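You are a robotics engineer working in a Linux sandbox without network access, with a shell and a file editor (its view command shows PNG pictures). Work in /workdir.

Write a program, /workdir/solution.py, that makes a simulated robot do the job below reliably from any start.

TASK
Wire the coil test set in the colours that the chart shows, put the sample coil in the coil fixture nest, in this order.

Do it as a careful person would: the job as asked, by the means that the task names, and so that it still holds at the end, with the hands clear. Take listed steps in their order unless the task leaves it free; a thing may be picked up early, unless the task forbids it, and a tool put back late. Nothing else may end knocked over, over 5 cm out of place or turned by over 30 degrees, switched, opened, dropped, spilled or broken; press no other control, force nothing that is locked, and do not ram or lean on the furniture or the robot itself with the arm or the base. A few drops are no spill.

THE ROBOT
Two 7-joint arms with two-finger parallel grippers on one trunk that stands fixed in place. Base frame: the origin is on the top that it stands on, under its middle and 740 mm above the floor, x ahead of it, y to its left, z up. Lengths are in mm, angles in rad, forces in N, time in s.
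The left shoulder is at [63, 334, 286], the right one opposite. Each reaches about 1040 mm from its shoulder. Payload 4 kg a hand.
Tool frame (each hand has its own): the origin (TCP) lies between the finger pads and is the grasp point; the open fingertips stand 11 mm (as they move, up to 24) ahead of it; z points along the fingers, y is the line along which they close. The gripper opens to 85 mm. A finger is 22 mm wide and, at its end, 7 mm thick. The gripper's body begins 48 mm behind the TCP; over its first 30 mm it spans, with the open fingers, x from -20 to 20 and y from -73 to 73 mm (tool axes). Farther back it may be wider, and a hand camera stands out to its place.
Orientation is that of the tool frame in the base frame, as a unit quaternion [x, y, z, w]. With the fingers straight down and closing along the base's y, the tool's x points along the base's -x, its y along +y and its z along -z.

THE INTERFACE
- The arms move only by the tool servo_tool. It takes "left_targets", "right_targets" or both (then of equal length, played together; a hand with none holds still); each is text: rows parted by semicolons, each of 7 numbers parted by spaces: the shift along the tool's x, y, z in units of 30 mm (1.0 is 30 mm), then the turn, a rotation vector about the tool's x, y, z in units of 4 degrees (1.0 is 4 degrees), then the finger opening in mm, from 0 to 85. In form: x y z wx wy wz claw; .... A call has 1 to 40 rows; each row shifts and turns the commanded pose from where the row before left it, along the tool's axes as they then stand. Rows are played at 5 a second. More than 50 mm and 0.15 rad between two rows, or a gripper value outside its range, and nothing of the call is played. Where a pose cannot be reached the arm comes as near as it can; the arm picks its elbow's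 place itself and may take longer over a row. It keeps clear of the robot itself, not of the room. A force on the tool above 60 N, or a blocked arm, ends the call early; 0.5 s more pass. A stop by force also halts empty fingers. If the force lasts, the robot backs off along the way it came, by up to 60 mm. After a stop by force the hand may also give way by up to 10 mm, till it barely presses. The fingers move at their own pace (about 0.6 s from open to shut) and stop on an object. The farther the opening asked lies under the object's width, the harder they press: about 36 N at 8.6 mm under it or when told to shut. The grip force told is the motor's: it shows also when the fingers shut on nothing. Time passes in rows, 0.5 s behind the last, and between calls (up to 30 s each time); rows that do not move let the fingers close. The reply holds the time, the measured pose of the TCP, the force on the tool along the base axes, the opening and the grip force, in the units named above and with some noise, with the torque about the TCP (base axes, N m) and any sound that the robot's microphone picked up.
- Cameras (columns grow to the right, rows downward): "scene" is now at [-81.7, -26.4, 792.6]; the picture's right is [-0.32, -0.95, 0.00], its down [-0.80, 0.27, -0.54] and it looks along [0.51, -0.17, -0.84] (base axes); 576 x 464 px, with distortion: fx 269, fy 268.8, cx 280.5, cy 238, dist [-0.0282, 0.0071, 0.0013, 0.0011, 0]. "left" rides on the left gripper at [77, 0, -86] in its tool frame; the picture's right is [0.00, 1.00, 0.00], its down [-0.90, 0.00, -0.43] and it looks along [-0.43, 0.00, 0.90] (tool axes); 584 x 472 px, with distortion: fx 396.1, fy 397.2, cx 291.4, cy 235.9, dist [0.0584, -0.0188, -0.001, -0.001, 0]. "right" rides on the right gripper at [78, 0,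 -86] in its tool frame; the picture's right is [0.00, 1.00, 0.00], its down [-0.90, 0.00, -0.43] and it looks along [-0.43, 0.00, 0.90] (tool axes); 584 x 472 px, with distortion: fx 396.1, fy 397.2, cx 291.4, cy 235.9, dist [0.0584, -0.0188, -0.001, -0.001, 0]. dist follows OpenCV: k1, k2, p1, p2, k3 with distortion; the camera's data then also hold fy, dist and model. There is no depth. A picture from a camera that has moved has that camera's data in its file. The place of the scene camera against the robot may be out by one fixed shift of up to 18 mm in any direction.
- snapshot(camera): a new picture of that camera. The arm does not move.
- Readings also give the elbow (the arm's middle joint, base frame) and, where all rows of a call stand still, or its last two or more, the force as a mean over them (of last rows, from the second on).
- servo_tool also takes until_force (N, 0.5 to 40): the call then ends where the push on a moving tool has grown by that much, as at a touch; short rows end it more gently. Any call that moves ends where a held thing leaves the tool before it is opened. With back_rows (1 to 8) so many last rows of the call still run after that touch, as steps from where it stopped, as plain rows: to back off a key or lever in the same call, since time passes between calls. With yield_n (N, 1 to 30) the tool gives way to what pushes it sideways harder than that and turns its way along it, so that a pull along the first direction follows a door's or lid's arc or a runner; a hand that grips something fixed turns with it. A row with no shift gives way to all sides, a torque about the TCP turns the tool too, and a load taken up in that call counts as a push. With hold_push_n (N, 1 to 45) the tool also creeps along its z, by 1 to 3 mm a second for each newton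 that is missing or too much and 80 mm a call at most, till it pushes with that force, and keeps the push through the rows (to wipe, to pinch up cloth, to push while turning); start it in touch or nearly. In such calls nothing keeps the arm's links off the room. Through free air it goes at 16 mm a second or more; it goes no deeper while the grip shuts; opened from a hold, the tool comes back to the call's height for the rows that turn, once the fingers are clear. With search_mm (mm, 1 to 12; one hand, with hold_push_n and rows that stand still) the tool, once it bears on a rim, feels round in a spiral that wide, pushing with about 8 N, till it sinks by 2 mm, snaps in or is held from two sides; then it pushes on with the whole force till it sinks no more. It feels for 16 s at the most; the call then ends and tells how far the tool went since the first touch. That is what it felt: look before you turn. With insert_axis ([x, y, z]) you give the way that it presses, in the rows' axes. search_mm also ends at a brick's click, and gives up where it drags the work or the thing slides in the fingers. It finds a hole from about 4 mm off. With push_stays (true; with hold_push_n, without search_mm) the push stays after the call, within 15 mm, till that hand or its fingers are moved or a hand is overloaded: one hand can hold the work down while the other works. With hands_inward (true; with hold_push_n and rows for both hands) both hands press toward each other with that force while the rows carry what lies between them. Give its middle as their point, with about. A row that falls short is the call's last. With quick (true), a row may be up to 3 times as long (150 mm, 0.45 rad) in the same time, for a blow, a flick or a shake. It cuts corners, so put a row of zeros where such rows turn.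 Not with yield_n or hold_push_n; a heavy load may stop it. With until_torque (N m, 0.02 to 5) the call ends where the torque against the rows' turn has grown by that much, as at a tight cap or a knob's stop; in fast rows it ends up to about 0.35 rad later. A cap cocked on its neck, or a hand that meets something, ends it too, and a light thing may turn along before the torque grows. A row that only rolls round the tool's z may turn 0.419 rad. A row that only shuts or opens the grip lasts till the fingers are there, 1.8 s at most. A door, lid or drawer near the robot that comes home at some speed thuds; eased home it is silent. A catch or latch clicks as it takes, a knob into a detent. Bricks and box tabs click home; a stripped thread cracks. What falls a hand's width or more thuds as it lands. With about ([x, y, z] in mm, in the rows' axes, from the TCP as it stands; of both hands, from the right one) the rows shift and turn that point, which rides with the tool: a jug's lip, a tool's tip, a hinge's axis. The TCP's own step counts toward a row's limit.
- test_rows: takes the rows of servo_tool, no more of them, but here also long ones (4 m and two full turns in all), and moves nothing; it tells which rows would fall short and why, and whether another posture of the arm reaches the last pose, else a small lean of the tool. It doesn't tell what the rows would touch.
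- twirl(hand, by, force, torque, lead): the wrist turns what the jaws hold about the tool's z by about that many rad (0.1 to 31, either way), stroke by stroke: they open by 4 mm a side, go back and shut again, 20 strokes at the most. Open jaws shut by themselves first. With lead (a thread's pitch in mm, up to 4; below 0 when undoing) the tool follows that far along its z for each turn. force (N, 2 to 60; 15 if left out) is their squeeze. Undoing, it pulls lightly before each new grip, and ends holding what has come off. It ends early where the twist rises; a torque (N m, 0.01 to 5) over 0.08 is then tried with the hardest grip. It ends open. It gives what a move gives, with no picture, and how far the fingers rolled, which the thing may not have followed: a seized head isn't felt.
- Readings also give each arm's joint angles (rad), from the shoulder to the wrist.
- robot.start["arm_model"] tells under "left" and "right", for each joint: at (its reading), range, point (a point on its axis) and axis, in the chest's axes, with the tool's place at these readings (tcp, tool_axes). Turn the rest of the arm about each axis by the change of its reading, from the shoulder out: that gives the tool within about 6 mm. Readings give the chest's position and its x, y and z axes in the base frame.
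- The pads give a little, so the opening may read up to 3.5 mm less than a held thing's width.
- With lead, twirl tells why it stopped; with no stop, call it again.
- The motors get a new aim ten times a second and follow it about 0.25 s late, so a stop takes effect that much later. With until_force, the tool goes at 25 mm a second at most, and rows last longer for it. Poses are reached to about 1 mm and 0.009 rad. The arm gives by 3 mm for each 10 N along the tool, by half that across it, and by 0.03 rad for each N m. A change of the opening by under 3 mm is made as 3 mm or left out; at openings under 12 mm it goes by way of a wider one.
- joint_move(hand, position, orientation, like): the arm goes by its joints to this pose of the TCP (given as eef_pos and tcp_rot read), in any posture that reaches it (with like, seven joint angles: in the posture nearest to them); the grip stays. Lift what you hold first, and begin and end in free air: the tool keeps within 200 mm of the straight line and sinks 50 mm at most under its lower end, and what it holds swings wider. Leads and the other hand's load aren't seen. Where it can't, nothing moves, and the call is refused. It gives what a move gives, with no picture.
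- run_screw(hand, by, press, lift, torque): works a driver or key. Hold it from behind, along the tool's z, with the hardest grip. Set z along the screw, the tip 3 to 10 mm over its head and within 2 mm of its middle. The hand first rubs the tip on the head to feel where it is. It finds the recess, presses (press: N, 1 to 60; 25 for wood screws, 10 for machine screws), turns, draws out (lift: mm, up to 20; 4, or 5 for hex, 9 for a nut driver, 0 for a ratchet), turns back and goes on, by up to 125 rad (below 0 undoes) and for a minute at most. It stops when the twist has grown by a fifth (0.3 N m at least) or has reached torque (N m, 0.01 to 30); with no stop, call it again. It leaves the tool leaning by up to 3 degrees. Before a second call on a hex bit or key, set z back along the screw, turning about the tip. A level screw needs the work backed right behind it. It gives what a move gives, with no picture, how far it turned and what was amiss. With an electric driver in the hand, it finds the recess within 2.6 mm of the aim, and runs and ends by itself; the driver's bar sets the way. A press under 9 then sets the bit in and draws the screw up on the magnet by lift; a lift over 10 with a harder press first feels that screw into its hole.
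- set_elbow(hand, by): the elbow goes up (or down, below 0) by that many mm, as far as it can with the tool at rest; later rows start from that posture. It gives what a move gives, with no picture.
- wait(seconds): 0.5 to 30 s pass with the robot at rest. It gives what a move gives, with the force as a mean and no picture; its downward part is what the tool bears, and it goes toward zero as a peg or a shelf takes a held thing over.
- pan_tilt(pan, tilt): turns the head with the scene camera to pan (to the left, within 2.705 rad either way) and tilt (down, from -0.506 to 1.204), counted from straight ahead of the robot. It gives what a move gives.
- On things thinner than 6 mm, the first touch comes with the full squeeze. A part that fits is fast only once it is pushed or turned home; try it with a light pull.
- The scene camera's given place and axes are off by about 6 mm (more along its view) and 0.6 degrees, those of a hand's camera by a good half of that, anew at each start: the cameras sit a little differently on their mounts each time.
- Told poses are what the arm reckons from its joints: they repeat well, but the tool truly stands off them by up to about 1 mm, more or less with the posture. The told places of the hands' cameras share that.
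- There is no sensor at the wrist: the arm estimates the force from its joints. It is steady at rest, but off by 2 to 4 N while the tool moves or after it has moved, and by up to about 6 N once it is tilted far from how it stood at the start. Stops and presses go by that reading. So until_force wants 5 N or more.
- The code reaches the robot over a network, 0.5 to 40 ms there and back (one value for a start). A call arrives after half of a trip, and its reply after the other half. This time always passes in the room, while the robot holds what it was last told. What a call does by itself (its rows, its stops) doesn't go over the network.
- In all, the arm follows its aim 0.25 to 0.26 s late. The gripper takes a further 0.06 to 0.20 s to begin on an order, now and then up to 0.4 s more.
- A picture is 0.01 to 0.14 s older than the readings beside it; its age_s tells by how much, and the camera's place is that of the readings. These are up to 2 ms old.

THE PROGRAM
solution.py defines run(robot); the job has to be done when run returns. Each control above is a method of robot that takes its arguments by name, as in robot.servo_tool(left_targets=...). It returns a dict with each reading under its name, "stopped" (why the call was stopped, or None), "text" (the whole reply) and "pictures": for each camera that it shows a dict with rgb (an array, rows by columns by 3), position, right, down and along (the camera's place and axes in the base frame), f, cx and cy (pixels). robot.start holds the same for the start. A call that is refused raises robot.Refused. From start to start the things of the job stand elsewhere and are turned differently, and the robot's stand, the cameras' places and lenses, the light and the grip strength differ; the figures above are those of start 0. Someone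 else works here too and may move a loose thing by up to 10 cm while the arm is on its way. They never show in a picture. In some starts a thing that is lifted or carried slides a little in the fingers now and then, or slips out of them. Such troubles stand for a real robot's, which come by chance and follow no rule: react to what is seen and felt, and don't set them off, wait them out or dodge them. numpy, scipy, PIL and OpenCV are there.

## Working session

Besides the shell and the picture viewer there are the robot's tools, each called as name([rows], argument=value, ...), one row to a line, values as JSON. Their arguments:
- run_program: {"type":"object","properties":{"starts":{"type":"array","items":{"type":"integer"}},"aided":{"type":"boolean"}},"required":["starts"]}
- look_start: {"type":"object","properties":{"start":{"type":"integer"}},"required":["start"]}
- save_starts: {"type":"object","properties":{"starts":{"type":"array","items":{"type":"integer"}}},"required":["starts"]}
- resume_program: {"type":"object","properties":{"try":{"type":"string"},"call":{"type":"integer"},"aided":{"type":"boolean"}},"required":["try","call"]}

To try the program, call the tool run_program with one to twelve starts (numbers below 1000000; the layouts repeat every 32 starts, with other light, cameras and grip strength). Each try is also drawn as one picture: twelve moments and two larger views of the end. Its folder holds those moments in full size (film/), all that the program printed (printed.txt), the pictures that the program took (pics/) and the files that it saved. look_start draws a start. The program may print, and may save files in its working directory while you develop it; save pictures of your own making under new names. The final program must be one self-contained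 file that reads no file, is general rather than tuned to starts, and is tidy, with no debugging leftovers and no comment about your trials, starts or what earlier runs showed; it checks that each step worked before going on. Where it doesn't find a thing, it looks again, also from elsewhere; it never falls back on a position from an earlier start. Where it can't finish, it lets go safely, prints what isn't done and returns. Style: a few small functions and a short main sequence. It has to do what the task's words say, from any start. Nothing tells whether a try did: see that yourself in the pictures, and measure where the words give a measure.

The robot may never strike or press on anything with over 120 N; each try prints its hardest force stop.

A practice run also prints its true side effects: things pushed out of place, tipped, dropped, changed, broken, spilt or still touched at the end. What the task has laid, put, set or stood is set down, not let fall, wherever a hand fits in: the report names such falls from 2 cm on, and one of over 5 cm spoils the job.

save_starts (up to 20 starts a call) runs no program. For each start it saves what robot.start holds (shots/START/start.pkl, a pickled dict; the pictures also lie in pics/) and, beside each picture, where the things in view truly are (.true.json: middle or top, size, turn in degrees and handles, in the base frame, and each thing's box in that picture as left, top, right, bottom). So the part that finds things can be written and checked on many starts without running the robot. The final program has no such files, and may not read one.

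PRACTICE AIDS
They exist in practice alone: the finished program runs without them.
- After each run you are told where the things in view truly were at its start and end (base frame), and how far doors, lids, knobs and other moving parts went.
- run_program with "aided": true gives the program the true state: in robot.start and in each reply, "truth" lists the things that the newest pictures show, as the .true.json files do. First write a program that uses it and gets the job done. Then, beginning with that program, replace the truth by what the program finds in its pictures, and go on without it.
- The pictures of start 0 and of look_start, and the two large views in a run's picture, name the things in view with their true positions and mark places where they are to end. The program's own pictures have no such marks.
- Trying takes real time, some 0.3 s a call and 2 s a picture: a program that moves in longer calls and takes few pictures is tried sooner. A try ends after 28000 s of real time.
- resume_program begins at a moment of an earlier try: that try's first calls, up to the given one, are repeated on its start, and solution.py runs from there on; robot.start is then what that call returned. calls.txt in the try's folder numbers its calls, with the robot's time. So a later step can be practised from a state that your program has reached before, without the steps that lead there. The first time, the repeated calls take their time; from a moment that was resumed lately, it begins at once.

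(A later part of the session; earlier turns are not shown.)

View /workdir/v/a.png

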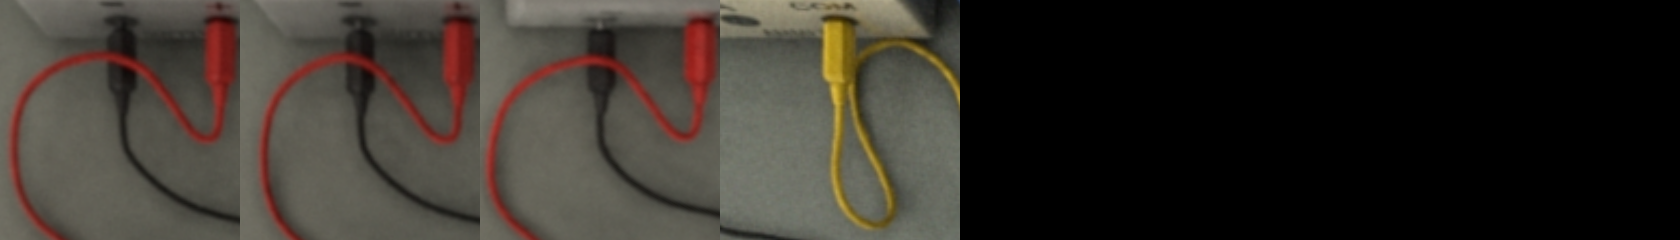

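```bash
cd /workdir; ls; wc -l src/*.py dev/*.py; cat build.sh; cat src/a_base.py src/b_hand.py
```

```text
__pycache__
build.sh
cal0.pkl
cal0.py
cam0.py
dev
dv.py
ed.py
kin0.py
lib0.py
mont.py
pics
runs
said.py
sd.sh
shots
solution.py
src
start0
t.py
t2.py
t3.py
t4.py
v
  249 src/a_base.py
  227 src/b_hand.py
  120 src/c_setup.py
  186 src/d_sight.py
  194 src/e_survey.py
  144 src/f_plan.py
  228 src/g_wire.py
   89 src/h_coil.py
   14 src/z_main.py
   37 dev/collect.py
   38 dev/log.py
   20 dev/run.py
 1546 total
#!/bin/bash
# build.sh [devfile...]: concatenates the sources and optional dev hooks into solution.py
cd /workdir; cat src/*.py "$@" > solution.py; python3 -m py_compile solution.py
"""Wires the coil test set as its chart shows, then puts the sample coil in the fixture's nest.

The arm on the side of the leads does the work. Places are given in the bench frame: x runs along
the row of sockets from left to right, y points into the sockets, z is the height over the bench.
"""
from dataclasses import dataclass, replace
from functools import cache, cached_property
from itertools import combinations, product

import cv2
import numpy as np
from scipy import ndimage
from scipy.optimize import least_squares, minimize
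from scipy.spatial.transform import Rotation

UP = np.array([0.0, 0.0, 1.0])
INWARD = np.array([0.0, 1.0, 0.0])
COLOURS = ("red", "yellow", "green", "blue", "black")
HUES = {"red": 0.0, "yellow": 48.0, "green": 133.0, "blue": 220.0}
CASE_TOP = 64.0  # height of the instruments
OPEN = 85.0
SHUT = 0.0
TRAVEL_Z = 170.0  # the empty hand changes its posture at this height or above


class Unfinished(Exception):
    """The job can't be taken any further."""


# ---------------------------------------------------------------- geometry

def vec(*values):
    return np.array(values, float)


def norm(vector):
    return np.linalg.norm(vector, axis=-1)


def turn(vector):
    """Rotation matrix of a rotation vector."""
    return cv2.Rodrigues(np.asarray(vector, float))[0]


def turn_between(first, second):
    """Rotation vector, in the first frame's axes, that leads to the second frame."""
    return Rotation.from_matrix(first.T @ second).as_rotvec()


def level(heading):
    return vec(np.cos(heading), np.sin(heading), 0.0)


def heading_of(vector):
    return np.arctan2(vector[1], vector[0])


def wrap(angle, period=2 * np.pi):
    return (angle + period / 2) % period - period / 2


def disc(diameter):
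    return cv2.getStructuringElement(cv2.MORPH_ELLIPSE, (diameter, diameter))


def opened(mask, diameter):
    return cv2.morphologyEx(mask.astype(np.uint8), cv2.MORPH_OPEN, disc(diameter)) > 0


def grown(mask, diameter):
    return cv2.dilate(mask.astype(np.uint8), disc(diameter)) > 0


def largest_blob(mask):
    labels, count = ndimage.label(mask)
    return labels == 1 + np.argmax(np.bincount(labels.ravel())[1:]) if count else mask


def attitude(heading, lean=0.0, roll=0.0, flipped=False):
    """Tool axes with the fingers down, leaning forward along a heading and rolled about it (rad).

    The camera is behind the fingers and looks ahead; flipped, it is ahead and looks back.
    """
    ahead = level(heading)
    z = np.sin(lean) * ahead - np.cos(lean) * UP
    x = (np.cos(lean) * ahead + np.sin(lean) * UP) * (1 if flipped else -1)
    return turn(roll * ahead) @ np.column_stack([x, np.cross(z, x), z])


@dataclass
class Pose:
    at: np.ndarray
    axes: np.ndarray

    def __call__(self, points):
        """Points of this frame, in the outer frame."""
        return self.at + np.asarray(points, float) @ self.axes.T

    def __matmul__(self, other):
        return Pose(self(other.at), self.axes @ other.axes)

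    def __add__(self, shift):
        return Pose(self.at + shift, self.axes)

    def __sub__(self, shift):
        return self + -shift

    def inverse(self):
        return Pose(-self.at @ self.axes, self.axes.T)

    def toward(self, other, share):
        return Pose(self.at + share * (other.at - self.at),
                    self.axes @ turn(share * turn_between(self.axes, other.axes)))

    def at_height(self, z):
        return self + (z - self.at[2]) * UP


def small_move(values):
    """Pose of a shift (mm) followed by a rotation vector."""
    return Pose(np.asarray(values[:3], float), turn(values[3:6]))


def lattice(*values):
    """All points whose coordinates are taken from the given lists."""
    return np.array(list(product(*values)), float)


def circle(radius, z, count=36):
    return np.array([radius * level(2 * np.pi * k / count) + z * UP for k in range(count)])


def climb(score, start, steps):
    """The values near `start` with the highest score."""
    best = vec(*start)
    for scale in (1.0, 0.5):
        simplex = np.vstack([best, best + scale * np.diag(steps)])
        best = minimize(lambda values: -score(values), best, method="Nelder-Mead",
                        options=dict(initial_simplex=simplex, xatol=0.02, fatol=1e-4, maxfev=250)).x
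    return best


class Grid:
    """A raster on a plane: a corner, and the steps from column to column and from row to row."""

    def __init__(self, corner, across, down, columns, rows):
        self.corner, self.across, self.down = vec(*corner), vec(*across), vec(*down)
        self.shape, self.step = (int(rows), int(columns)), norm(self.across)

    @classmethod
    def flat(cls, low, high, z, step):
        return cls((low[0], low[1], z), (step, 0, 0), (0, step, 0),
                   (high[0] - low[0]) / step, (high[1] - low[1]) / step)

    def point(self, row, column):
        return self.corner + np.multiply.outer(row, self.down) + np.multiply.outer(column, self.across)

    def points(self):
        return self.point(*np.indices(self.shape))

    def cells(self, points):
        """Row and column indices of the cells nearest to the points."""
        offset = (np.asarray(points) - self.corner) / self.step ** 2
        return tuple(np.clip(np.rint(offset @ axis).astype(int), 0, size - 1)
                     for axis, size in zip((self.down, self.across), self.shape))


class View:
    """A picture with the pose of its camera, and the pixels that are left out of account."""

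    def __init__(self, picture, camera, hidden=None):
        self.picture, self.camera, self.rgb = picture, camera, picture["rgb"]
        self.hidden = np.zeros(self.rgb.shape[:2], bool) if hidden is None else hidden

    def without(self, mask):
        return View(self.picture, self.camera, self.hidden | mask)

    def project(self, points):
        local = self.camera.inverse()(points)
        flat = np.clip(local[..., :2] / np.maximum(local[..., 2:], 1.0), -1.5, 1.5)
        x, y, pic = flat[..., 0], flat[..., 1], self.picture
        k1, k2, p1, p2, k3 = pic.get("dist", np.zeros(5))
        r2 = x * x + y * y
        gain = 1 + r2 * (k1 + r2 * (k2 + r2 * k3))
        column = x * gain + 2 * p1 * x * y + p2 * (r2 + 2 * x * x)
        row = y * gain + 2 * p2 * x * y + p1 * (r2 + 2 * y * y)
        return np.stack([pic["cx"] + pic["f"] * column, pic["cy"] + pic.get("fy", pic["f"]) * row], -1)

    def sample(self, image, points):
        """Values of a picture-sized image at a list or raster of points in space; 0 outside the picture."""
        pixels = np.float32(self.project(points))
        values = cv2.remap(np.asarray(image, np.float32), pixels.reshape(-1, *pixels.shape[-2:]), None,
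                           cv2.INTER_LINEAR)
        return values.reshape(pixels.shape[:-1] + image.shape[2:])

    def sees(self, points):
        return self.sample(self.free, points) > 0.99

    def rays(self):
        """The direction in which each pixel looks."""
        pic = self.picture
        lens = np.array([[pic["f"], 0, pic["cx"]], [0, pic.get("fy", pic["f"]), pic["cy"]], [0, 0, 1]])
        pixels = np.float32(np.indices(self.hidden.shape)[::-1].reshape(2, -1).T)
        flat = cv2.undistortPoints(pixels[:, None], lens, vec(*pic.get("dist", np.zeros(5))))
        return np.insert(flat.reshape(*self.hidden.shape, 2), 2, 1.0, axis=-1) @ self.camera.axes.T

    def box(self, low, high):
        """Mask of the pixels that show an upright box."""
        spans = (np.array([low, high]) - self.camera.at)[:, None, None] / (self.rays() + 1e-9)
        return np.maximum(spans.min(0).max(-1), 0) < spans.max(0).min(-1)

    def outline(self, points):
        """Mask of the pixels covered by the convex hull of some points in space."""
        mask = np.zeros(self.rgb.shape[:2], np.uint8)
        cv2.fillConvexPoly(mask, cv2.convexHull(np.rint(self.project(points)).astype(np.int32)), 1)
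        return mask > 0

    @cached_property
    def free(self):
        return np.float32(~self.hidden)

    @cached_property
    def hsv(self):
        """Hue, saturation and value, with the grey parts made neutral and of value 1."""
        rgb = cv2.GaussianBlur(np.float32(self.rgb), (0, 0), 0.7)
        grey = (np.ptp(rgb, axis=-1) < 0.27 * rgb.max(-1)) & (rgb.max(-1) > 45) & ~self.hidden
        rgb /= np.median(rgb[grey], axis=0) if grey.any() else 100.0
        return cv2.split(cv2.cvtColor(rgb, cv2.COLOR_RGB2HSV))

    @cached_property
    def shade(self):
        """The brightness against that of the surroundings."""
        levels = np.uint8(np.clip(100 * np.where(self.hidden, 1.0, self.hsv[2]), 5, 255))
        window = int(24 * self.picture["f"] / max(self.camera.at[2], 100)) | 1  # 96 mm of the bench
        around = cv2.blur(np.float32(cv2.medianBlur(levels[::4, ::4].copy(), window)), (3, 3))
        return 100 * self.hsv[2] / cv2.resize(around, levels.shape[::-1])

    @cached_property
    def inks(self):
        """For each colour, how strongly each pixel shows it, from 0 to 1."""
        hue, saturation, value = self.hsv
        vivid = np.clip(np.minimum(saturation / 0.5 - 0.35, saturation * value / 0.35), 0, 1)
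        inks = {colour: vivid * np.clip(3.5 - np.abs(wrap(hue - own, 360)) / 7, 0, 1) for colour, own in HUES.items()}
        inks["black"] = np.clip((0.85 - self.shade) / 0.5, 0, 1) * np.clip(1 - 2 * cv2.dilate(vivid, disc(3)), 0, 1)
        return {colour: ink * self.free for colour, ink in inks.items()}


def camera_of(picture):
    return Pose(vec(*picture["position"]), np.column_stack([picture[k] for k in ("right", "down", "along")]))


# ---------------------------------------------------------------- the arm

UPPER_ARM, FOREARM, WRIST_TO_TCP = 421.0, 314.5, 309.5
JOINT_LIMITS = vec(2.9, 2.1, 2.6, 2.47, 2.5, 1.95, 2.9)  # a little inside the true ones
SWIVELS = np.radians(np.arange(-60, 61, 10))
HAND_CORNERS = np.vstack([lattice((0,), (-25, 25), (20,)), lattice((0,), (-65, 0, 65), (-60,)), (95, 0, -90)])
FINGER_HALF_WIDTH = 11.0
FINGER_THICKNESS = 7.5
# Sections through a finger and its links: distance from the tip, half width, thickness.
FINGER_SECTIONS = ((0, 11, 7.5), (18, 11, 8.5), (30, 12, 17), (42, 14, 28), (52, 19, 33))


def tip_reach(opening):
    """How far the fingertips stand ahead of the TCP at an opening."""
    return np.sqrt(57.5 ** 2 - (opening / 2 - 5.7) ** 2) - 33.2


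def finger_sections(opening, side):
    """Corners of each section through one finger, in tool axes."""
    return [lattice((-half, half), (side * opening / 2, side * (opening / 2 + thick)),
                        (tip_reach(opening) - back,)) for back, half, thick in FINGER_SECTIONS]


@cache
def hand_points(opening):
    """Points on the outside of the fingers, the gripper's body and the camera, in tool axes."""
    parts = []
    for side in (-1, 1):
        sections = finger_sections(opening, side) + [lattice((-19, 19), (side * 20, side * 67), (-66,))]
        parts += [a + share * (b - a) for a, b in zip(sections, sections[1:]) for share in (0, 0.33, 0.67)]
    parts.append(lattice((-20, 0, 20), (-67, -33, 0, 33, 67), (-66, -85)))
    parts.append(lattice((-40, 0, 40), (-44, 0, 44), (-85, -140)))
    parts.append(lattice((60, 96), (-22, 0, 22), (-78, -115)))
    return np.vstack(parts)


def euler_zyz(matrices):
    """Angles of z-y-z turns, the middle one positive, for a stack of rotation matrices."""
    return (np.arctan2(matrices[:, 1, 2], matrices[:, 0, 2]), np.arccos(np.clip(matrices[:, 2, 2], -1, 1)),
            np.arctan2(matrices[:, 2, 1], -matrices[:, 2, 0]))


def postures(shoulder, mirror, pose):
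    """Joint angles that reach a pose (base frame) for each swivel of the elbow, and the strain of each."""
    line = pose((0, 0, -WRIST_TO_TCP)) - shoulder
    span = norm(line)
    if not 230 < span < UPPER_ARM + FOREARM - 5:
        return np.zeros((len(SWIVELS), 7)), np.full(len(SWIVELS), np.inf)
    line = line / span
    side = np.cross(UP, line) / norm(np.cross(UP, line))
    hinge = np.outer(np.cos(SWIVELS), side) + np.outer(np.sin(SWIVELS), np.cross(line, side))
    rise = np.arccos((UPPER_ARM ** 2 + span ** 2 - FOREARM ** 2) / (2 * UPPER_ARM * span))
    upper = np.cos(rise) * line + np.sin(rise) * np.cross(line, hinge)
    fore = (span * line - UPPER_ARM * upper) / FOREARM
    q1, q2, q3 = euler_zyz(np.stack([np.cross(hinge, upper), hinge, upper], -1))
    back = np.abs(q3) > 2.0
    q1, q2, q3 = wrap(q1 + np.pi * back), np.where(back, -q2, q2), wrap(q3 + np.pi * back)
    q4 = np.arccos(np.sum(upper * fore, -1))
    q5, q6, q7 = euler_zyz(np.stack([np.cross(hinge, fore), hinge, fore], 1) @ (pose.axes * (-1, -1, 1)))
    joints = np.column_stack([mirror * q1, q2, -mirror * q3, q4, -mirror * q5, q6, -mirror * q7])
    margins = np.column_stack([JOINT_LIMITS - np.abs(joints), q6 - 0.25, upper[:, 2] - 0.05])
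    strain = SWIVELS ** 2 + np.sum(np.clip(1 - margins / 0.3, 0, None) ** 2, -1)
    return joints, np.where(margins.min(-1) < 0, np.inf, strain)


class Hand:
    """One arm with its gripper and camera. Poses are given in `frame`."""

    def __init__(self, robot, side, frame):
        self.robot, self.side, self.frame = robot, side, frame
        self.mount = small_move(np.zeros(6))  # the camera's true seat against the told one
        self.reading, self.claw = robot.start, OPEN
        self.pops = 0  # how often a plug was heard to come out
        self.aim = self.pose
        self.told_seat = (frame @ self.pose).inverse() @ camera_of(robot.start["pictures"][side])
        joint = vec(*robot.start["arm_model"][side]["point"][0]) + robot.start["chest position"]
        self.foot, self.shoulder = joint * (1, 1, 0), vec(joint[0], joint[1], robot.start["chest position"][2])

    def read(self, name):
        return self.reading[f"{self.side}_{name}"]

    @property
    def pose(self):
        told = Pose(vec(*self.read("eef_pos")), Rotation.from_quat(self.read("tcp_rot")).as_matrix())
        return self.frame.inverse() @ told

    @property
    def width(self):
        return self.read("gripper_width")

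    @property
    def force(self):
        return vec(*self.reading.get(f"{self.side}_mean force", self.read("force"))) @ self.frame.axes

    def heard(self, sound):
        return sound in self.reading.get("heard", "")

    def shift_frame(self, change):
        self.frame, self.aim = self.frame @ change, change.inverse() @ self.aim

    def plan(self, *poses):
        """The strain of passing through some poses, and the best joint angles for the first."""
        total, first, last = 0.0, None, None
        for pose in poses:
            joints, strain = postures(self.shoulder, 1 if self.side == "right" else -1, self.frame @ pose)
            corners = (self.frame @ pose)(HAND_CORNERS) - self.foot
            if np.any(norm(corners[:, :2]) < np.where(corners[:, 2] > 180, 90, 60)):  # the arm's own column
                strain += np.inf
            if last is not None:
                strain = np.where(np.abs(joints - last)[:, [0, 4, 6]].max(-1) < 2.2, strain, np.inf)
            last = joints[np.argmin(strain)]
            total, first = max(total, strain.min()), last if first is None else first
            if total == np.inf:
                break
        return total, first

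    def rows(self, poses, step):
        """Rows that lead from the present aim through the poses, `step` mm at a time at most."""
        rows, last = [], self.aim
        for pose in poses:
            spin = turn_between(last.axes, pose.axes)
            count = int(np.ceil(max(norm(pose.at - last.at) / step, norm(spin) / min(0.14, step / 200), 0.5)))
            for k in range(count):
                shift = (pose.at - last.at) @ last.toward(pose, k / count).axes
                rows.append([*shift / count / 30, *spin / count / np.radians(4), self.claw])
            last = pose
        return rows

    def targets(self, rows):
        return {f"{self.side}_targets": "; ".join(" ".join(f"{v:.4f}" for v in row) for row in rows)}

    def play(self, rows, **options):
        """Play rows; False if the call was stopped or fell short."""
        for first in range(0, len(rows), 40):
            self.reading = self.robot.servo_tool(**self.targets(rows[first:first + 40]), **options)
            self.pops += self.heard("pop")
            if self.reading["stopped"] or "out of reach" in self.reading["text"]:
                self.aim = self.pose
                return False
        return True

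    def arrived(self, pose):
        return norm(self.pose.at - pose.at) < 4 and norm(turn_between(self.pose.axes, pose.axes)) < 0.04

    def move(self, *poses, step=40.0, **options):
        """Go through the poses on straight lines; True if nothing cut the move short."""
        if not self.play(self.rows(poses, step) + [[0] * 6 + [self.claw]] * 2, **options):
            return self.arrived(poses[-1]) and not options
        self.aim = poses[-1]
        return True

    def grip(self, opening):
        self.claw = opening
        self.play([[0] * 6 + [opening]])
        return self.width

    def swing(self, pose, joints):
        """Go to a pose in free air by the joints, into the posture nearest to the given one."""
        goal = self.frame @ pose
        try:
            self.reading = self.robot.joint_move(
                hand=self.side, position=goal.at.tolist(), like=joints.tolist(),
                orientation=Rotation.from_matrix(goal.axes).as_quat().tolist())
        except self.robot.Refused:
            return False
        self.aim = pose if self.arrived(pose) else self.pose
        return self.arrived(pose)

    def travel(self, pose, joints=None):
        """Take the empty hand over everything on the bench to a pose, in a good posture."""
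        joints = self.plan(pose)[1] if joints is None else joints
        if np.abs(joints - self.read("joint angles")).max() < 0.9 and min(self.aim.at[2], pose.at[2]) > 80:
            if self.move(pose):
                return True
        if self.aim.at[2] < TRAVEL_Z - 5:
            self.move(self.aim.at_height(TRAVEL_Z))
        high = pose.at_height(max(pose.at[2], TRAVEL_Z))
        if self.swing(high, joints) or self.rest() and (self.swing(high, joints) or self.move(high)):
            return self.arrived(pose) or self.move(pose)
        return False

    def rest(self):
        """Go to a place in free air from which the arm can set out in any direction."""
        pose = self.frame.inverse() @ Pose(self.foot * (1, 0.85, 0) + (350, 0, 300),
                                           attitude(-np.sign(self.foot[1]) * np.pi / 2))
        return self.swing(pose, self.plan(pose)[1]) or self.move(pose)

    def look(self):
        picture = self.robot.snapshot(camera=self.side)["pictures"][self.side]
        view = View(picture, self.frame.inverse() @ camera_of(picture) @ self.mount)
        return view.without(self.finger_mask(view))

    def finger_mask(self, view):
        hidden = np.zeros(view.rgb.shape[:2], bool)
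        for side in (-1, 1):
            sections = finger_sections(self.width, side) + [lattice((-19, 19), (side * 20, side * 75), (-45,))]
            hidden |= view.outline(self.pose(np.vstack(sections[:3])))
            hidden |= view.outline(self.pose(np.vstack(sections[1:])))
        return grown(hidden, 9)

    def camera_seat(self):
        """The camera's pose in tool axes."""
        return self.told_seat @ self.mount

    def facing(self, point, axes, distance, dip=0.0):
        """The tool pose that shows a point at a distance, `dip` rad under the picture's middle."""
        return Pose(point - axes @ self.camera_seat()(distance * vec(0, np.sin(dip), np.cos(dip))), axes)

    def look_from(self, eye, point, headings=range(0, 360, 30)):
        """A picture of a point from a place, or from as near to that place as the arm gets; or None."""
        choices, seat, sight = [], self.camera_seat(), (point - eye) / norm(point - eye)
        for heading, lean in product(np.radians(headings), np.radians(range(-70, 41, 11))):
            axes = attitude(heading, lean)
            ahead = axes @ seat.axes @ vec(0, -0.12, 0.99)
            off = np.arccos(np.clip(ahead @ sight, -1, 1))
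            line = sight if off < 0.3 else ahead + 0.3 / off * (sight - ahead)
            pose = Pose(point - norm(point - eye) * line / norm(line) - axes @ seat.at, axes)
            strain, joints = self.plan(pose)
            if pose(hand_points(self.claw))[:, 2].min() > 80 and pose((0, 0, -WRIST_TO_TCP))[1] < 130:
                effort = 0.4 * np.abs(joints - self.read("joint angles")).max()
                choices.append((strain + effort + off + 6 * max(off - 0.3, 0), pose, joints))
        for cost, pose, joints in sorted(choices, key=lambda choice: choice[0])[:3]:
            if cost < np.inf and self.travel(pose, joints):
                return self.look()
        return None
```

```bash
cd /workdir; cat src/c_setup.py src/d_sight.py
```

```text
# ---------------------------------------------------------------- the test set

FIXTURE_HALF_DEPTH = 55.0
SOCKET_COUNT = 10


def spot_layout(picture):
    """A rough bench frame from a scene picture: at the blue fixture's face, facing the chart."""
    view = View(picture, camera_of(picture))
    points = Grid.flat((0, -640), (1100, 640), CASE_TOP, 4).points()
    flat = view.sample(view.rgb, points)
    red, green, blue = np.moveaxis(flat / np.median(flat[np.abs(points[..., 1]) < 300], axis=0), -1, 0)
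    top = largest_blob(opened((blue > 1.5 * red + 0.05) & (blue > 1.15 * green), 3))
    if top.sum() < 450:
        return None
    middle = np.mean(np.percentile(points[top], (3, 97), axis=0), axis=0)
    printed = np.abs(np.gradient(np.log(green + 0.1), axis=1)) > 0.08  # the chart has many edges across the row
    beside = [np.all(np.abs(points - middle - (50, side * 250, 0)) < (220, 130, 1), -1) for side in (1, -1)]
    left, right = (printed[area].mean() for area in beside)
    if max(left, right) < 1.5 * min(left, right):
        return None
    axes = turn(UP * (0.0 if left > right else np.pi))
    return Pose(middle * (1, 1, 0) - FIXTURE_HALF_DEPTH * axes[:, 1], axes)


def find_layout(robot):
    frame = spot_layout(robot.start["pictures"]["scene"])
    for pan in (0.0, -0.4, 0.4):
        if frame is None:
            robot.pan_tilt(pan=pan, tilt=1.0)
            frame = spot_layout(robot.snapshot(camera="scene")["pictures"]["scene"])
    if frame is None:
        raise Unfinished("the test set wasn't found")
    return frame


def park(hand):
    """Lift the spare hand over the chart to its own side, out of the other's way."""
    hand.move(hand.aim.at_height(440.0))
    place = hand.frame.inverse()(hand.foot + (260, 0, 440))
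    if not hand.travel(min((Pose(place, attitude(heading, 0.2)) for heading in np.radians(range(0, 360, 45))),
                           key=lambda pose: hand.plan(pose)[0])):
        raise Unfinished("the spare hand is in the way")


def spot_sockets(view, face):
    """Pixels of the sockets (dark discs round a metal ring) on an upright plane near y = face."""
    grid = Grid((view.camera.at[0] - 320, face, 62), (0.5, 0, 0), (0, 0, -0.5), 1280, 128)
    radius = np.hypot(*(np.indices((49, 49)) - 24)) / 2
    pattern = np.clip(2 * (radius - 8.75), 0, 1) + 0.8 * np.clip(1.3 - 2 * np.abs(radius - 2.85), 0, 1)
    score = cv2.matchTemplate(view.sample(view.rgb.max(-1), grid.points()),
                              cv2.GaussianBlur(pattern.astype(np.float32), (0, 0), 1), cv2.TM_CCOEFF_NORMED)
    found = []
    for row, column in np.argwhere((score == cv2.dilate(score, disc(31)))[1:-1, 1:-1] & (score[1:-1, 1:-1] > 0.86)) + 1:
        down, across = score[row - 1:row + 2, column], score[row, column - 1:column + 2]
        shift = [0.5 * (a - c) / (a - 2 * b + c - 1e-9) for a, b, c in (down, across)]
        point = grid.point(row + 24 + shift[0], column + 24 + shift[1])
        if view.sees(point + lattice((-9, 9), (0,), (-9, 9))).all():
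            found.append(point)
    return found


def fit_sockets(hand, sightings, places):
    """Fit the row of sockets and the camera's seat to the sightings (told camera, picture, socket, pixel).

    Returns the row's frame, the sockets in that frame and the typical miss in pixels.
    """
    def unpack(values):
        row = Pose(vec(0, values[6], 0), turn(UP * values[7]))
        return row, np.column_stack([values[9:], np.zeros(len(places)), np.full(len(places), values[8])])

    def misses(values):
        row, sockets = unpack(values)
        seen = [View(picture, camera @ small_move(values)).project(row(sockets[index])) - pixel
                for camera, picture, index, pixel in sightings]
        return np.concatenate([*seen, values[:3] / 30, values[3:6] / 0.03, values[6:8] / (100, 0.2)])

    start = np.r_[np.zeros(6), np.mean(places, 0)[1], 0.0, np.mean(places, 0)[2], np.array(places)[:, 0]]
    fit = least_squares(misses, start, loss="soft_l1", f_scale=0.5, x_scale="jac")
    hand.mount = small_move(fit.x)
    return (*unpack(fit.x), np.median(np.abs(fit.fun)))


def socket_viewpoints(hand):
    """Poses that show the instruments' faces: first from the front, then from all angles."""
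    shots = [(0, 0, 30, 330), (0, 0, 42, 200), (-260, 0, 30, 330), (240, 0, 30, 330), (0, 0, 0, 190),
             (0, 45, 20, 220), (0, -45, 20, 220), (-330, 0, 20, 240), (200, 0, 20, 220),
             (-180, 0, 35, 380), (150, 0, 35, 380), (-380, 20, 25, 300), (330, -20, 25, 300)]
    for x, yaw, lean, distance in shots:
        poses = [hand.facing(vec(x, 0, 30), attitude(np.radians(90 + yaw), np.radians(lean), np.radians(roll)),
                             distance, dip=-0.05) for roll in (0, 15, -15, 30, -30)]
        costs = [hand.plan(pose)[0] + 0.3 * k for k, pose in enumerate(poses)]
        if min(costs) < np.inf:
            yield poses[np.argmin(costs)]


def find_sockets(hand):
    """Find all sockets, calibrate the hand's camera on them and set the bench frame by their row."""
    places, sightings = [], []
    for count, pose in enumerate(socket_viewpoints(hand), 1):
        if not hand.travel(pose):
            continue
        view = hand.look()
        for point in spot_sockets(view, np.mean(places, 0)[1] if places else 0.0):
            gaps = [abs(point[0] - place[0]) for place in places]
            if not gaps or min(gaps) > 24:
                places.append(point)
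            index = np.argmin([abs(point[0] - place[0]) for place in places])
            sightings.append((view.camera @ hand.mount.inverse(), view.picture, index, view.project(point)))
        if count < 2 or len(places) < 3:
            continue
        row, sockets, miss = fit_sockets(hand, sightings, places)
        places = list(row(sockets))
        sure = sockets[np.bincount([sighting[2] for sighting in sightings]) > (count < 11)]
        if count >= 9 and len(sure) == SOCKET_COUNT and miss < 0.6:
            hand.shift_frame(row)
            return sure[np.argsort(sure[:, 0])]
    raise Unfinished("the sockets weren't all found")


# ---------------------------------------------------------------- finding plugs

PLUG_HALF_WIDTH, PLUG_HALF_LENGTH, PIN_LENGTH = 6.5, 16.0, 16.0
CABLE_RADIUS = 2.0
# Probes on a plug's outline, along it (toward the pin) and across it.
BODY = lattice(range(-14, 15, 2), (-4.5, -1.5, 1.5, 4.5))
FLANKS = lattice(range(-14, 15, 2), (-10.5, 10.5))
TAIL = lattice(range(-32, -17, 2), (-1, 1))
SHOULDERS = lattice(range(-24, -17), (-6, 6))
PIN = lattice(range(19, 31), (0,))
PIN_FLANKS = lattice(range(19, 31), (-3.5, 3.5))
HALF_EDGE = np.array([(u, 6.9, 0, 1) for u in range(-12, 13, 2)]
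                     + [(u, 6 + u / 8, 0, 1) for u in range(-25, -17)]
                     + [(14.6, 5.5, 0.7, 0.7), (-14.6, 5.5, -0.7, 0.7)] * 3 + [(16.3, 3.2, 1, 0), (16.3, 1, 1, 0)] * 2)
EDGE = np.vstack([HALF_EDGE, HALF_EDGE * (1, -1, 1, -1)])  # places on the edge, with the outward direction


@dataclass(eq=False)
class Plug:
    colour: str
    at: np.ndarray  # the middle of its body
    heading: float
    rise: float = 0.0
    score: float = 0.0

    @property
    def pose(self):
        """Its x points along the pin."""
        return Pose(self.at, turn(self.heading * UP) @ turn((0, -self.rise, 0)))


def probe(view, image, at, axis, probes):
    """Values of an image on the plane through a plug's axis that faces the camera; 0 where hidden."""
    across = np.cross(axis, at - view.camera.at)
    frame = np.stack(np.broadcast_arrays(axis, across / norm(across)[..., None]), -2)
    return view.sample(image, at[..., None, :] + probes @ frame)


def pin_gleam(view, at, axis):
    ridge = probe(view, view.shade, at, axis, PIN) - probe(view, view.shade, at, axis, PIN_FLANKS).reshape(
        *np.broadcast_shapes(at.shape, axis.shape)[:-1], -1, 2).max(-1)
    return np.clip(ridge, -0.1, 0.5).mean(-1)


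def plug_likeness(view, colour, at, axis, seated=False):
    """Well over 1 where a plug of this colour lies so, about 0.5 on a bare cable."""
    def share(probes, least):
        seen = probe(view, view.free, at, axis, probes).mean(-1)
        return probe(view, view.inks[colour], at, axis, probes).mean(-1) / np.maximum(seen, least)
    if seated:
        return share(BODY, 0.4) - 0.6 * share(FLANKS, 0.3) + 0.35 * (share(TAIL, 0.8) - share(SHOULDERS, 0.3))
    return (share(BODY, 0.8) - 0.6 * share(FLANKS, 0.3) + 0.35 * (share(TAIL, 0.8) - share(PIN, 0.3))
            + 0.4 * pin_gleam(view, at, axis))


def edge_contrast(view, plug, swell=0.0):
    """How well a plug's outline, widened by `swell` for the blur, follows the edges in a picture."""
    axis = plug.pose.axes[:, 0]
    image, gain = (view.shade, -2.0) if plug.colour == "black" else (view.inks[plug.colour], 1.0)
    inside, outside, beyond = (EDGE[:, :2] + (swell + out) * EDGE[:, 2:] for out in (-1.1, 1.1, 2.0))
    step = probe(view, image, plug.at, axis, inside) - probe(view, image, plug.at, axis, outside)
    seen = probe(view, view.free, plug.at, axis, beyond) > 0.99
    return np.mean(seen * np.clip(gain * step, -1, 1)) + 0.3 * pin_gleam(view, plug.at, axis)


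def spot_plugs(view, grid):
    """The plugs that a picture shows lying on a grid's plane."""
    found, points = [], grid.points()
    shifts = lattice(range(-6, 7, 2), range(-6, 7, 2), (0,))[:, None]
    headings = np.radians(np.arange(0, 360, 7.5))
    axes = np.array([level(heading) for heading in headings])
    for colour in COLOURS:
        ink = view.sample(view.inks[colour], points)
        near, wide = (cv2.GaussianBlur(ink, (0, 0), reach / grid.step) for reach in (5, 14))
        peaks = (near > 0.55) & (near - wide > 0.2) & (near == cv2.dilate(near, disc(int(24 / grid.step) | 1)))
        for point in points[peaks][:12]:
            scores = plug_likeness(view, colour, point + shifts, axes)
            shift, heading = np.unravel_index(np.argmax(scores), scores.shape)
            plug = Plug(colour, point + shifts[shift, 0], headings[heading], score=scores.max())
            if plug.score > 0.9 and view.sees(plug.pose(lattice((-28, 0, 19), (0,), (3,)))).all():
                found.append(plug)
    return found


def fit_plug(views, plug):
    """Refine a plug's place, with its height, from pictures taken from different places."""
    def placed(values):
        return replace(plug, at=values[:3], heading=values[3], rise=values[4])

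    def score(values):
        doubt = (3e-4 * (values[2] - plug.at[2]) ** 2 + values[4] ** 2 + 0.01 * values[5] ** 2
                 + max(PLUG_HALF_WIDTH - values[2], 0))
        return np.mean([edge_contrast(view, placed(values), values[5]) for view in views]) - doubt
    best = climb(score, (*plug.at, plug.heading, 0.0, 0.2), (1.5, 1.5, 2.0, 0.07, 0.05, 0.4))
    return replace(placed(best), score=score(best))


# ---------------------------------------------------------------- finding the coil and its nest

COIL_RADIUS, COIL_HEIGHT, COIL_PLATE = 17.7, 42.0, 12.0  # its square plate stands on short legs
NEST_FLOOR, NEST_RIM = 62.0, 74.0


def square(half, z):
    """Points along the sides of a square."""
    side = np.arange(-0.9, 1, 0.1)
    return np.vstack([lattice(side * half, (-half, half), (z,)), lattice((-half, half), side * half, (z,))])


def coil_hull(at, margin=0.0):
    return at + np.vstack([circle(COIL_RADIUS + margin, z) for z in (COIL_PLATE, COIL_HEIGHT)])


def coil_likeness(view, at):
    """Near 1 where the coil stands: a round black top, with its yellow winding seen under it."""
    top = np.vstack([circle(radius, COIL_HEIGHT) for radius in (9, 12, 15)])
    black, around = (view.sample(view.inks["black"], at + ring).mean() for ring in (top, circle(24, COIL_HEIGHT)))
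    winding = view.outline(coil_hull(at, -2)) & ~view.outline(at + circle(COIL_RADIUS + 1, COIL_HEIGHT))
    yellow = (view.inks["yellow"][winding].sum() + 5) / (winding.sum() + 10)
    return black - around - 0.5 + min(yellow, 0.5)


def spot_coil(view, grid):
    """The likeliest place of the coil on a grid's plane, after its likeness."""
    ink = view.sample(view.inks["black"], grid.points() + COIL_HEIGHT * UP)
    near, wide = (cv2.GaussianBlur(ink, (0, 0), reach / grid.step) for reach in (9, 25))
    peaks = (near - wide > 0.25) & (near - wide == cv2.dilate(near - wide, disc(9)))
    places = [at + shift for at in grid.points()[peaks][:12] for shift in lattice(*[(-3, 0, 3)] * 2, (0,))]
    return max(((coil_likeness(view, at), at) for at in places), key=lambda pair: pair[0], default=(0.0, None))


def darkening(view, inside, outside):
    """How much darker the points inside an outline are than those outside, where both are seen."""
    inner, outer = (np.minimum(view.sample(view.shade, points), 1) for points in (inside, outside))
    return np.mean((view.sees(inside) & view.sees(outside)) * (outer - inner))


def fit_coil(views, guess):
    """The coil's pose: its place by its round top, its turn by its square plate."""
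    def top_fit(values):
        rings = [values + circle(COIL_RADIUS + out, COIL_HEIGHT, 72) for out in (-1.2, 1.2)]
        return np.mean([darkening(view, *rings) for view in views]) - 0.002 * (values[2] - guess[2]) ** 2

    def plate_fit(angle):
        sides = [Pose(at, turn(angle * UP))(square(18.7 + out, COIL_PLATE)) for out in (-1.5, 1.5)]
        return sum(darkening(view, *sides) for view in around)

    at = climb(top_fit, guess, (2, 2, 2))
    around = [view.without(view.outline(coil_hull(at, 0.5))) for view in views]
    angles = np.radians(np.arange(90))
    scores = ndimage.gaussian_filter1d([plate_fit(angle) for angle in angles], 3, mode="wrap")
    return Pose(at, turn(angles[np.argmax(scores)] * UP))


def fit_nest(view, guess):
    """The middle of the nest's floor, found by its pale square rim; None if it isn't there."""
    grid = Grid.flat(guess - 60, guess + 60, NEST_RIM, 0.5)
    away = np.abs(np.indices((129, 129)) - 64).max(0) / 2
    pale = view.sample(view.rgb[..., 0], grid.points())
    score = cv2.matchTemplate(pale, np.float32(np.abs(away - 23) < 2.5), cv2.TM_CCOEFF_NORMED)
    row, column = np.unravel_index(np.argmax(score), score.shape)
    return grid.point(row + 64, column + 64) + (NEST_FLOOR - NEST_RIM) * UP if score.max() > 0.5 else None


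# ---------------------------------------------------------------- reading the chart

def chart_colours(view):
    """The colours of the chart's row of dots from left to right, or None if they can't be read."""
    _, saturation, value = view.hsv
    inks = dict(view.inks, black=0.5 * (1 - saturation))
    marks = cv2.morphologyEx(value * (1 - saturation), cv2.MORPH_BLACKHAT, disc(25))
    blots = cv2.morphologyEx(marks, cv2.MORPH_OPEN, disc(7))
    labels, count = ndimage.label((blots > 0.4) & (blots > 0.85 * cv2.dilate(blots, disc(11))) & ~view.hidden)
    dots = np.array(ndimage.center_of_mass(blots, labels, range(1, count + 1)))
    rightward = np.diff(view.project(view.camera((0, 0, 300)) + lattice((0, 10), (0,), (0,))), axis=0)[0, ::-1]
    for first, last in combinations(dots, 2):
        along = (last - first) / norm(last - first)
        row = dots[np.abs((dots - first) @ (along[1], -along[0])) < 3]
        if len(row) == SOCKET_COUNT and abs(along @ rightward) > 0.9 * norm(rightward):
            spots = np.rint(row[np.argsort(row @ rightward)]).astype(int)
            colours = [max(COLOURS, key=lambda colour: inks[colour][r - 2:r + 3, c - 2:c + 3].sum()) for r, c in spots]
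            if all(colours.count(colour) == 2 for colour in COLOURS):
                return colours
    return None
```

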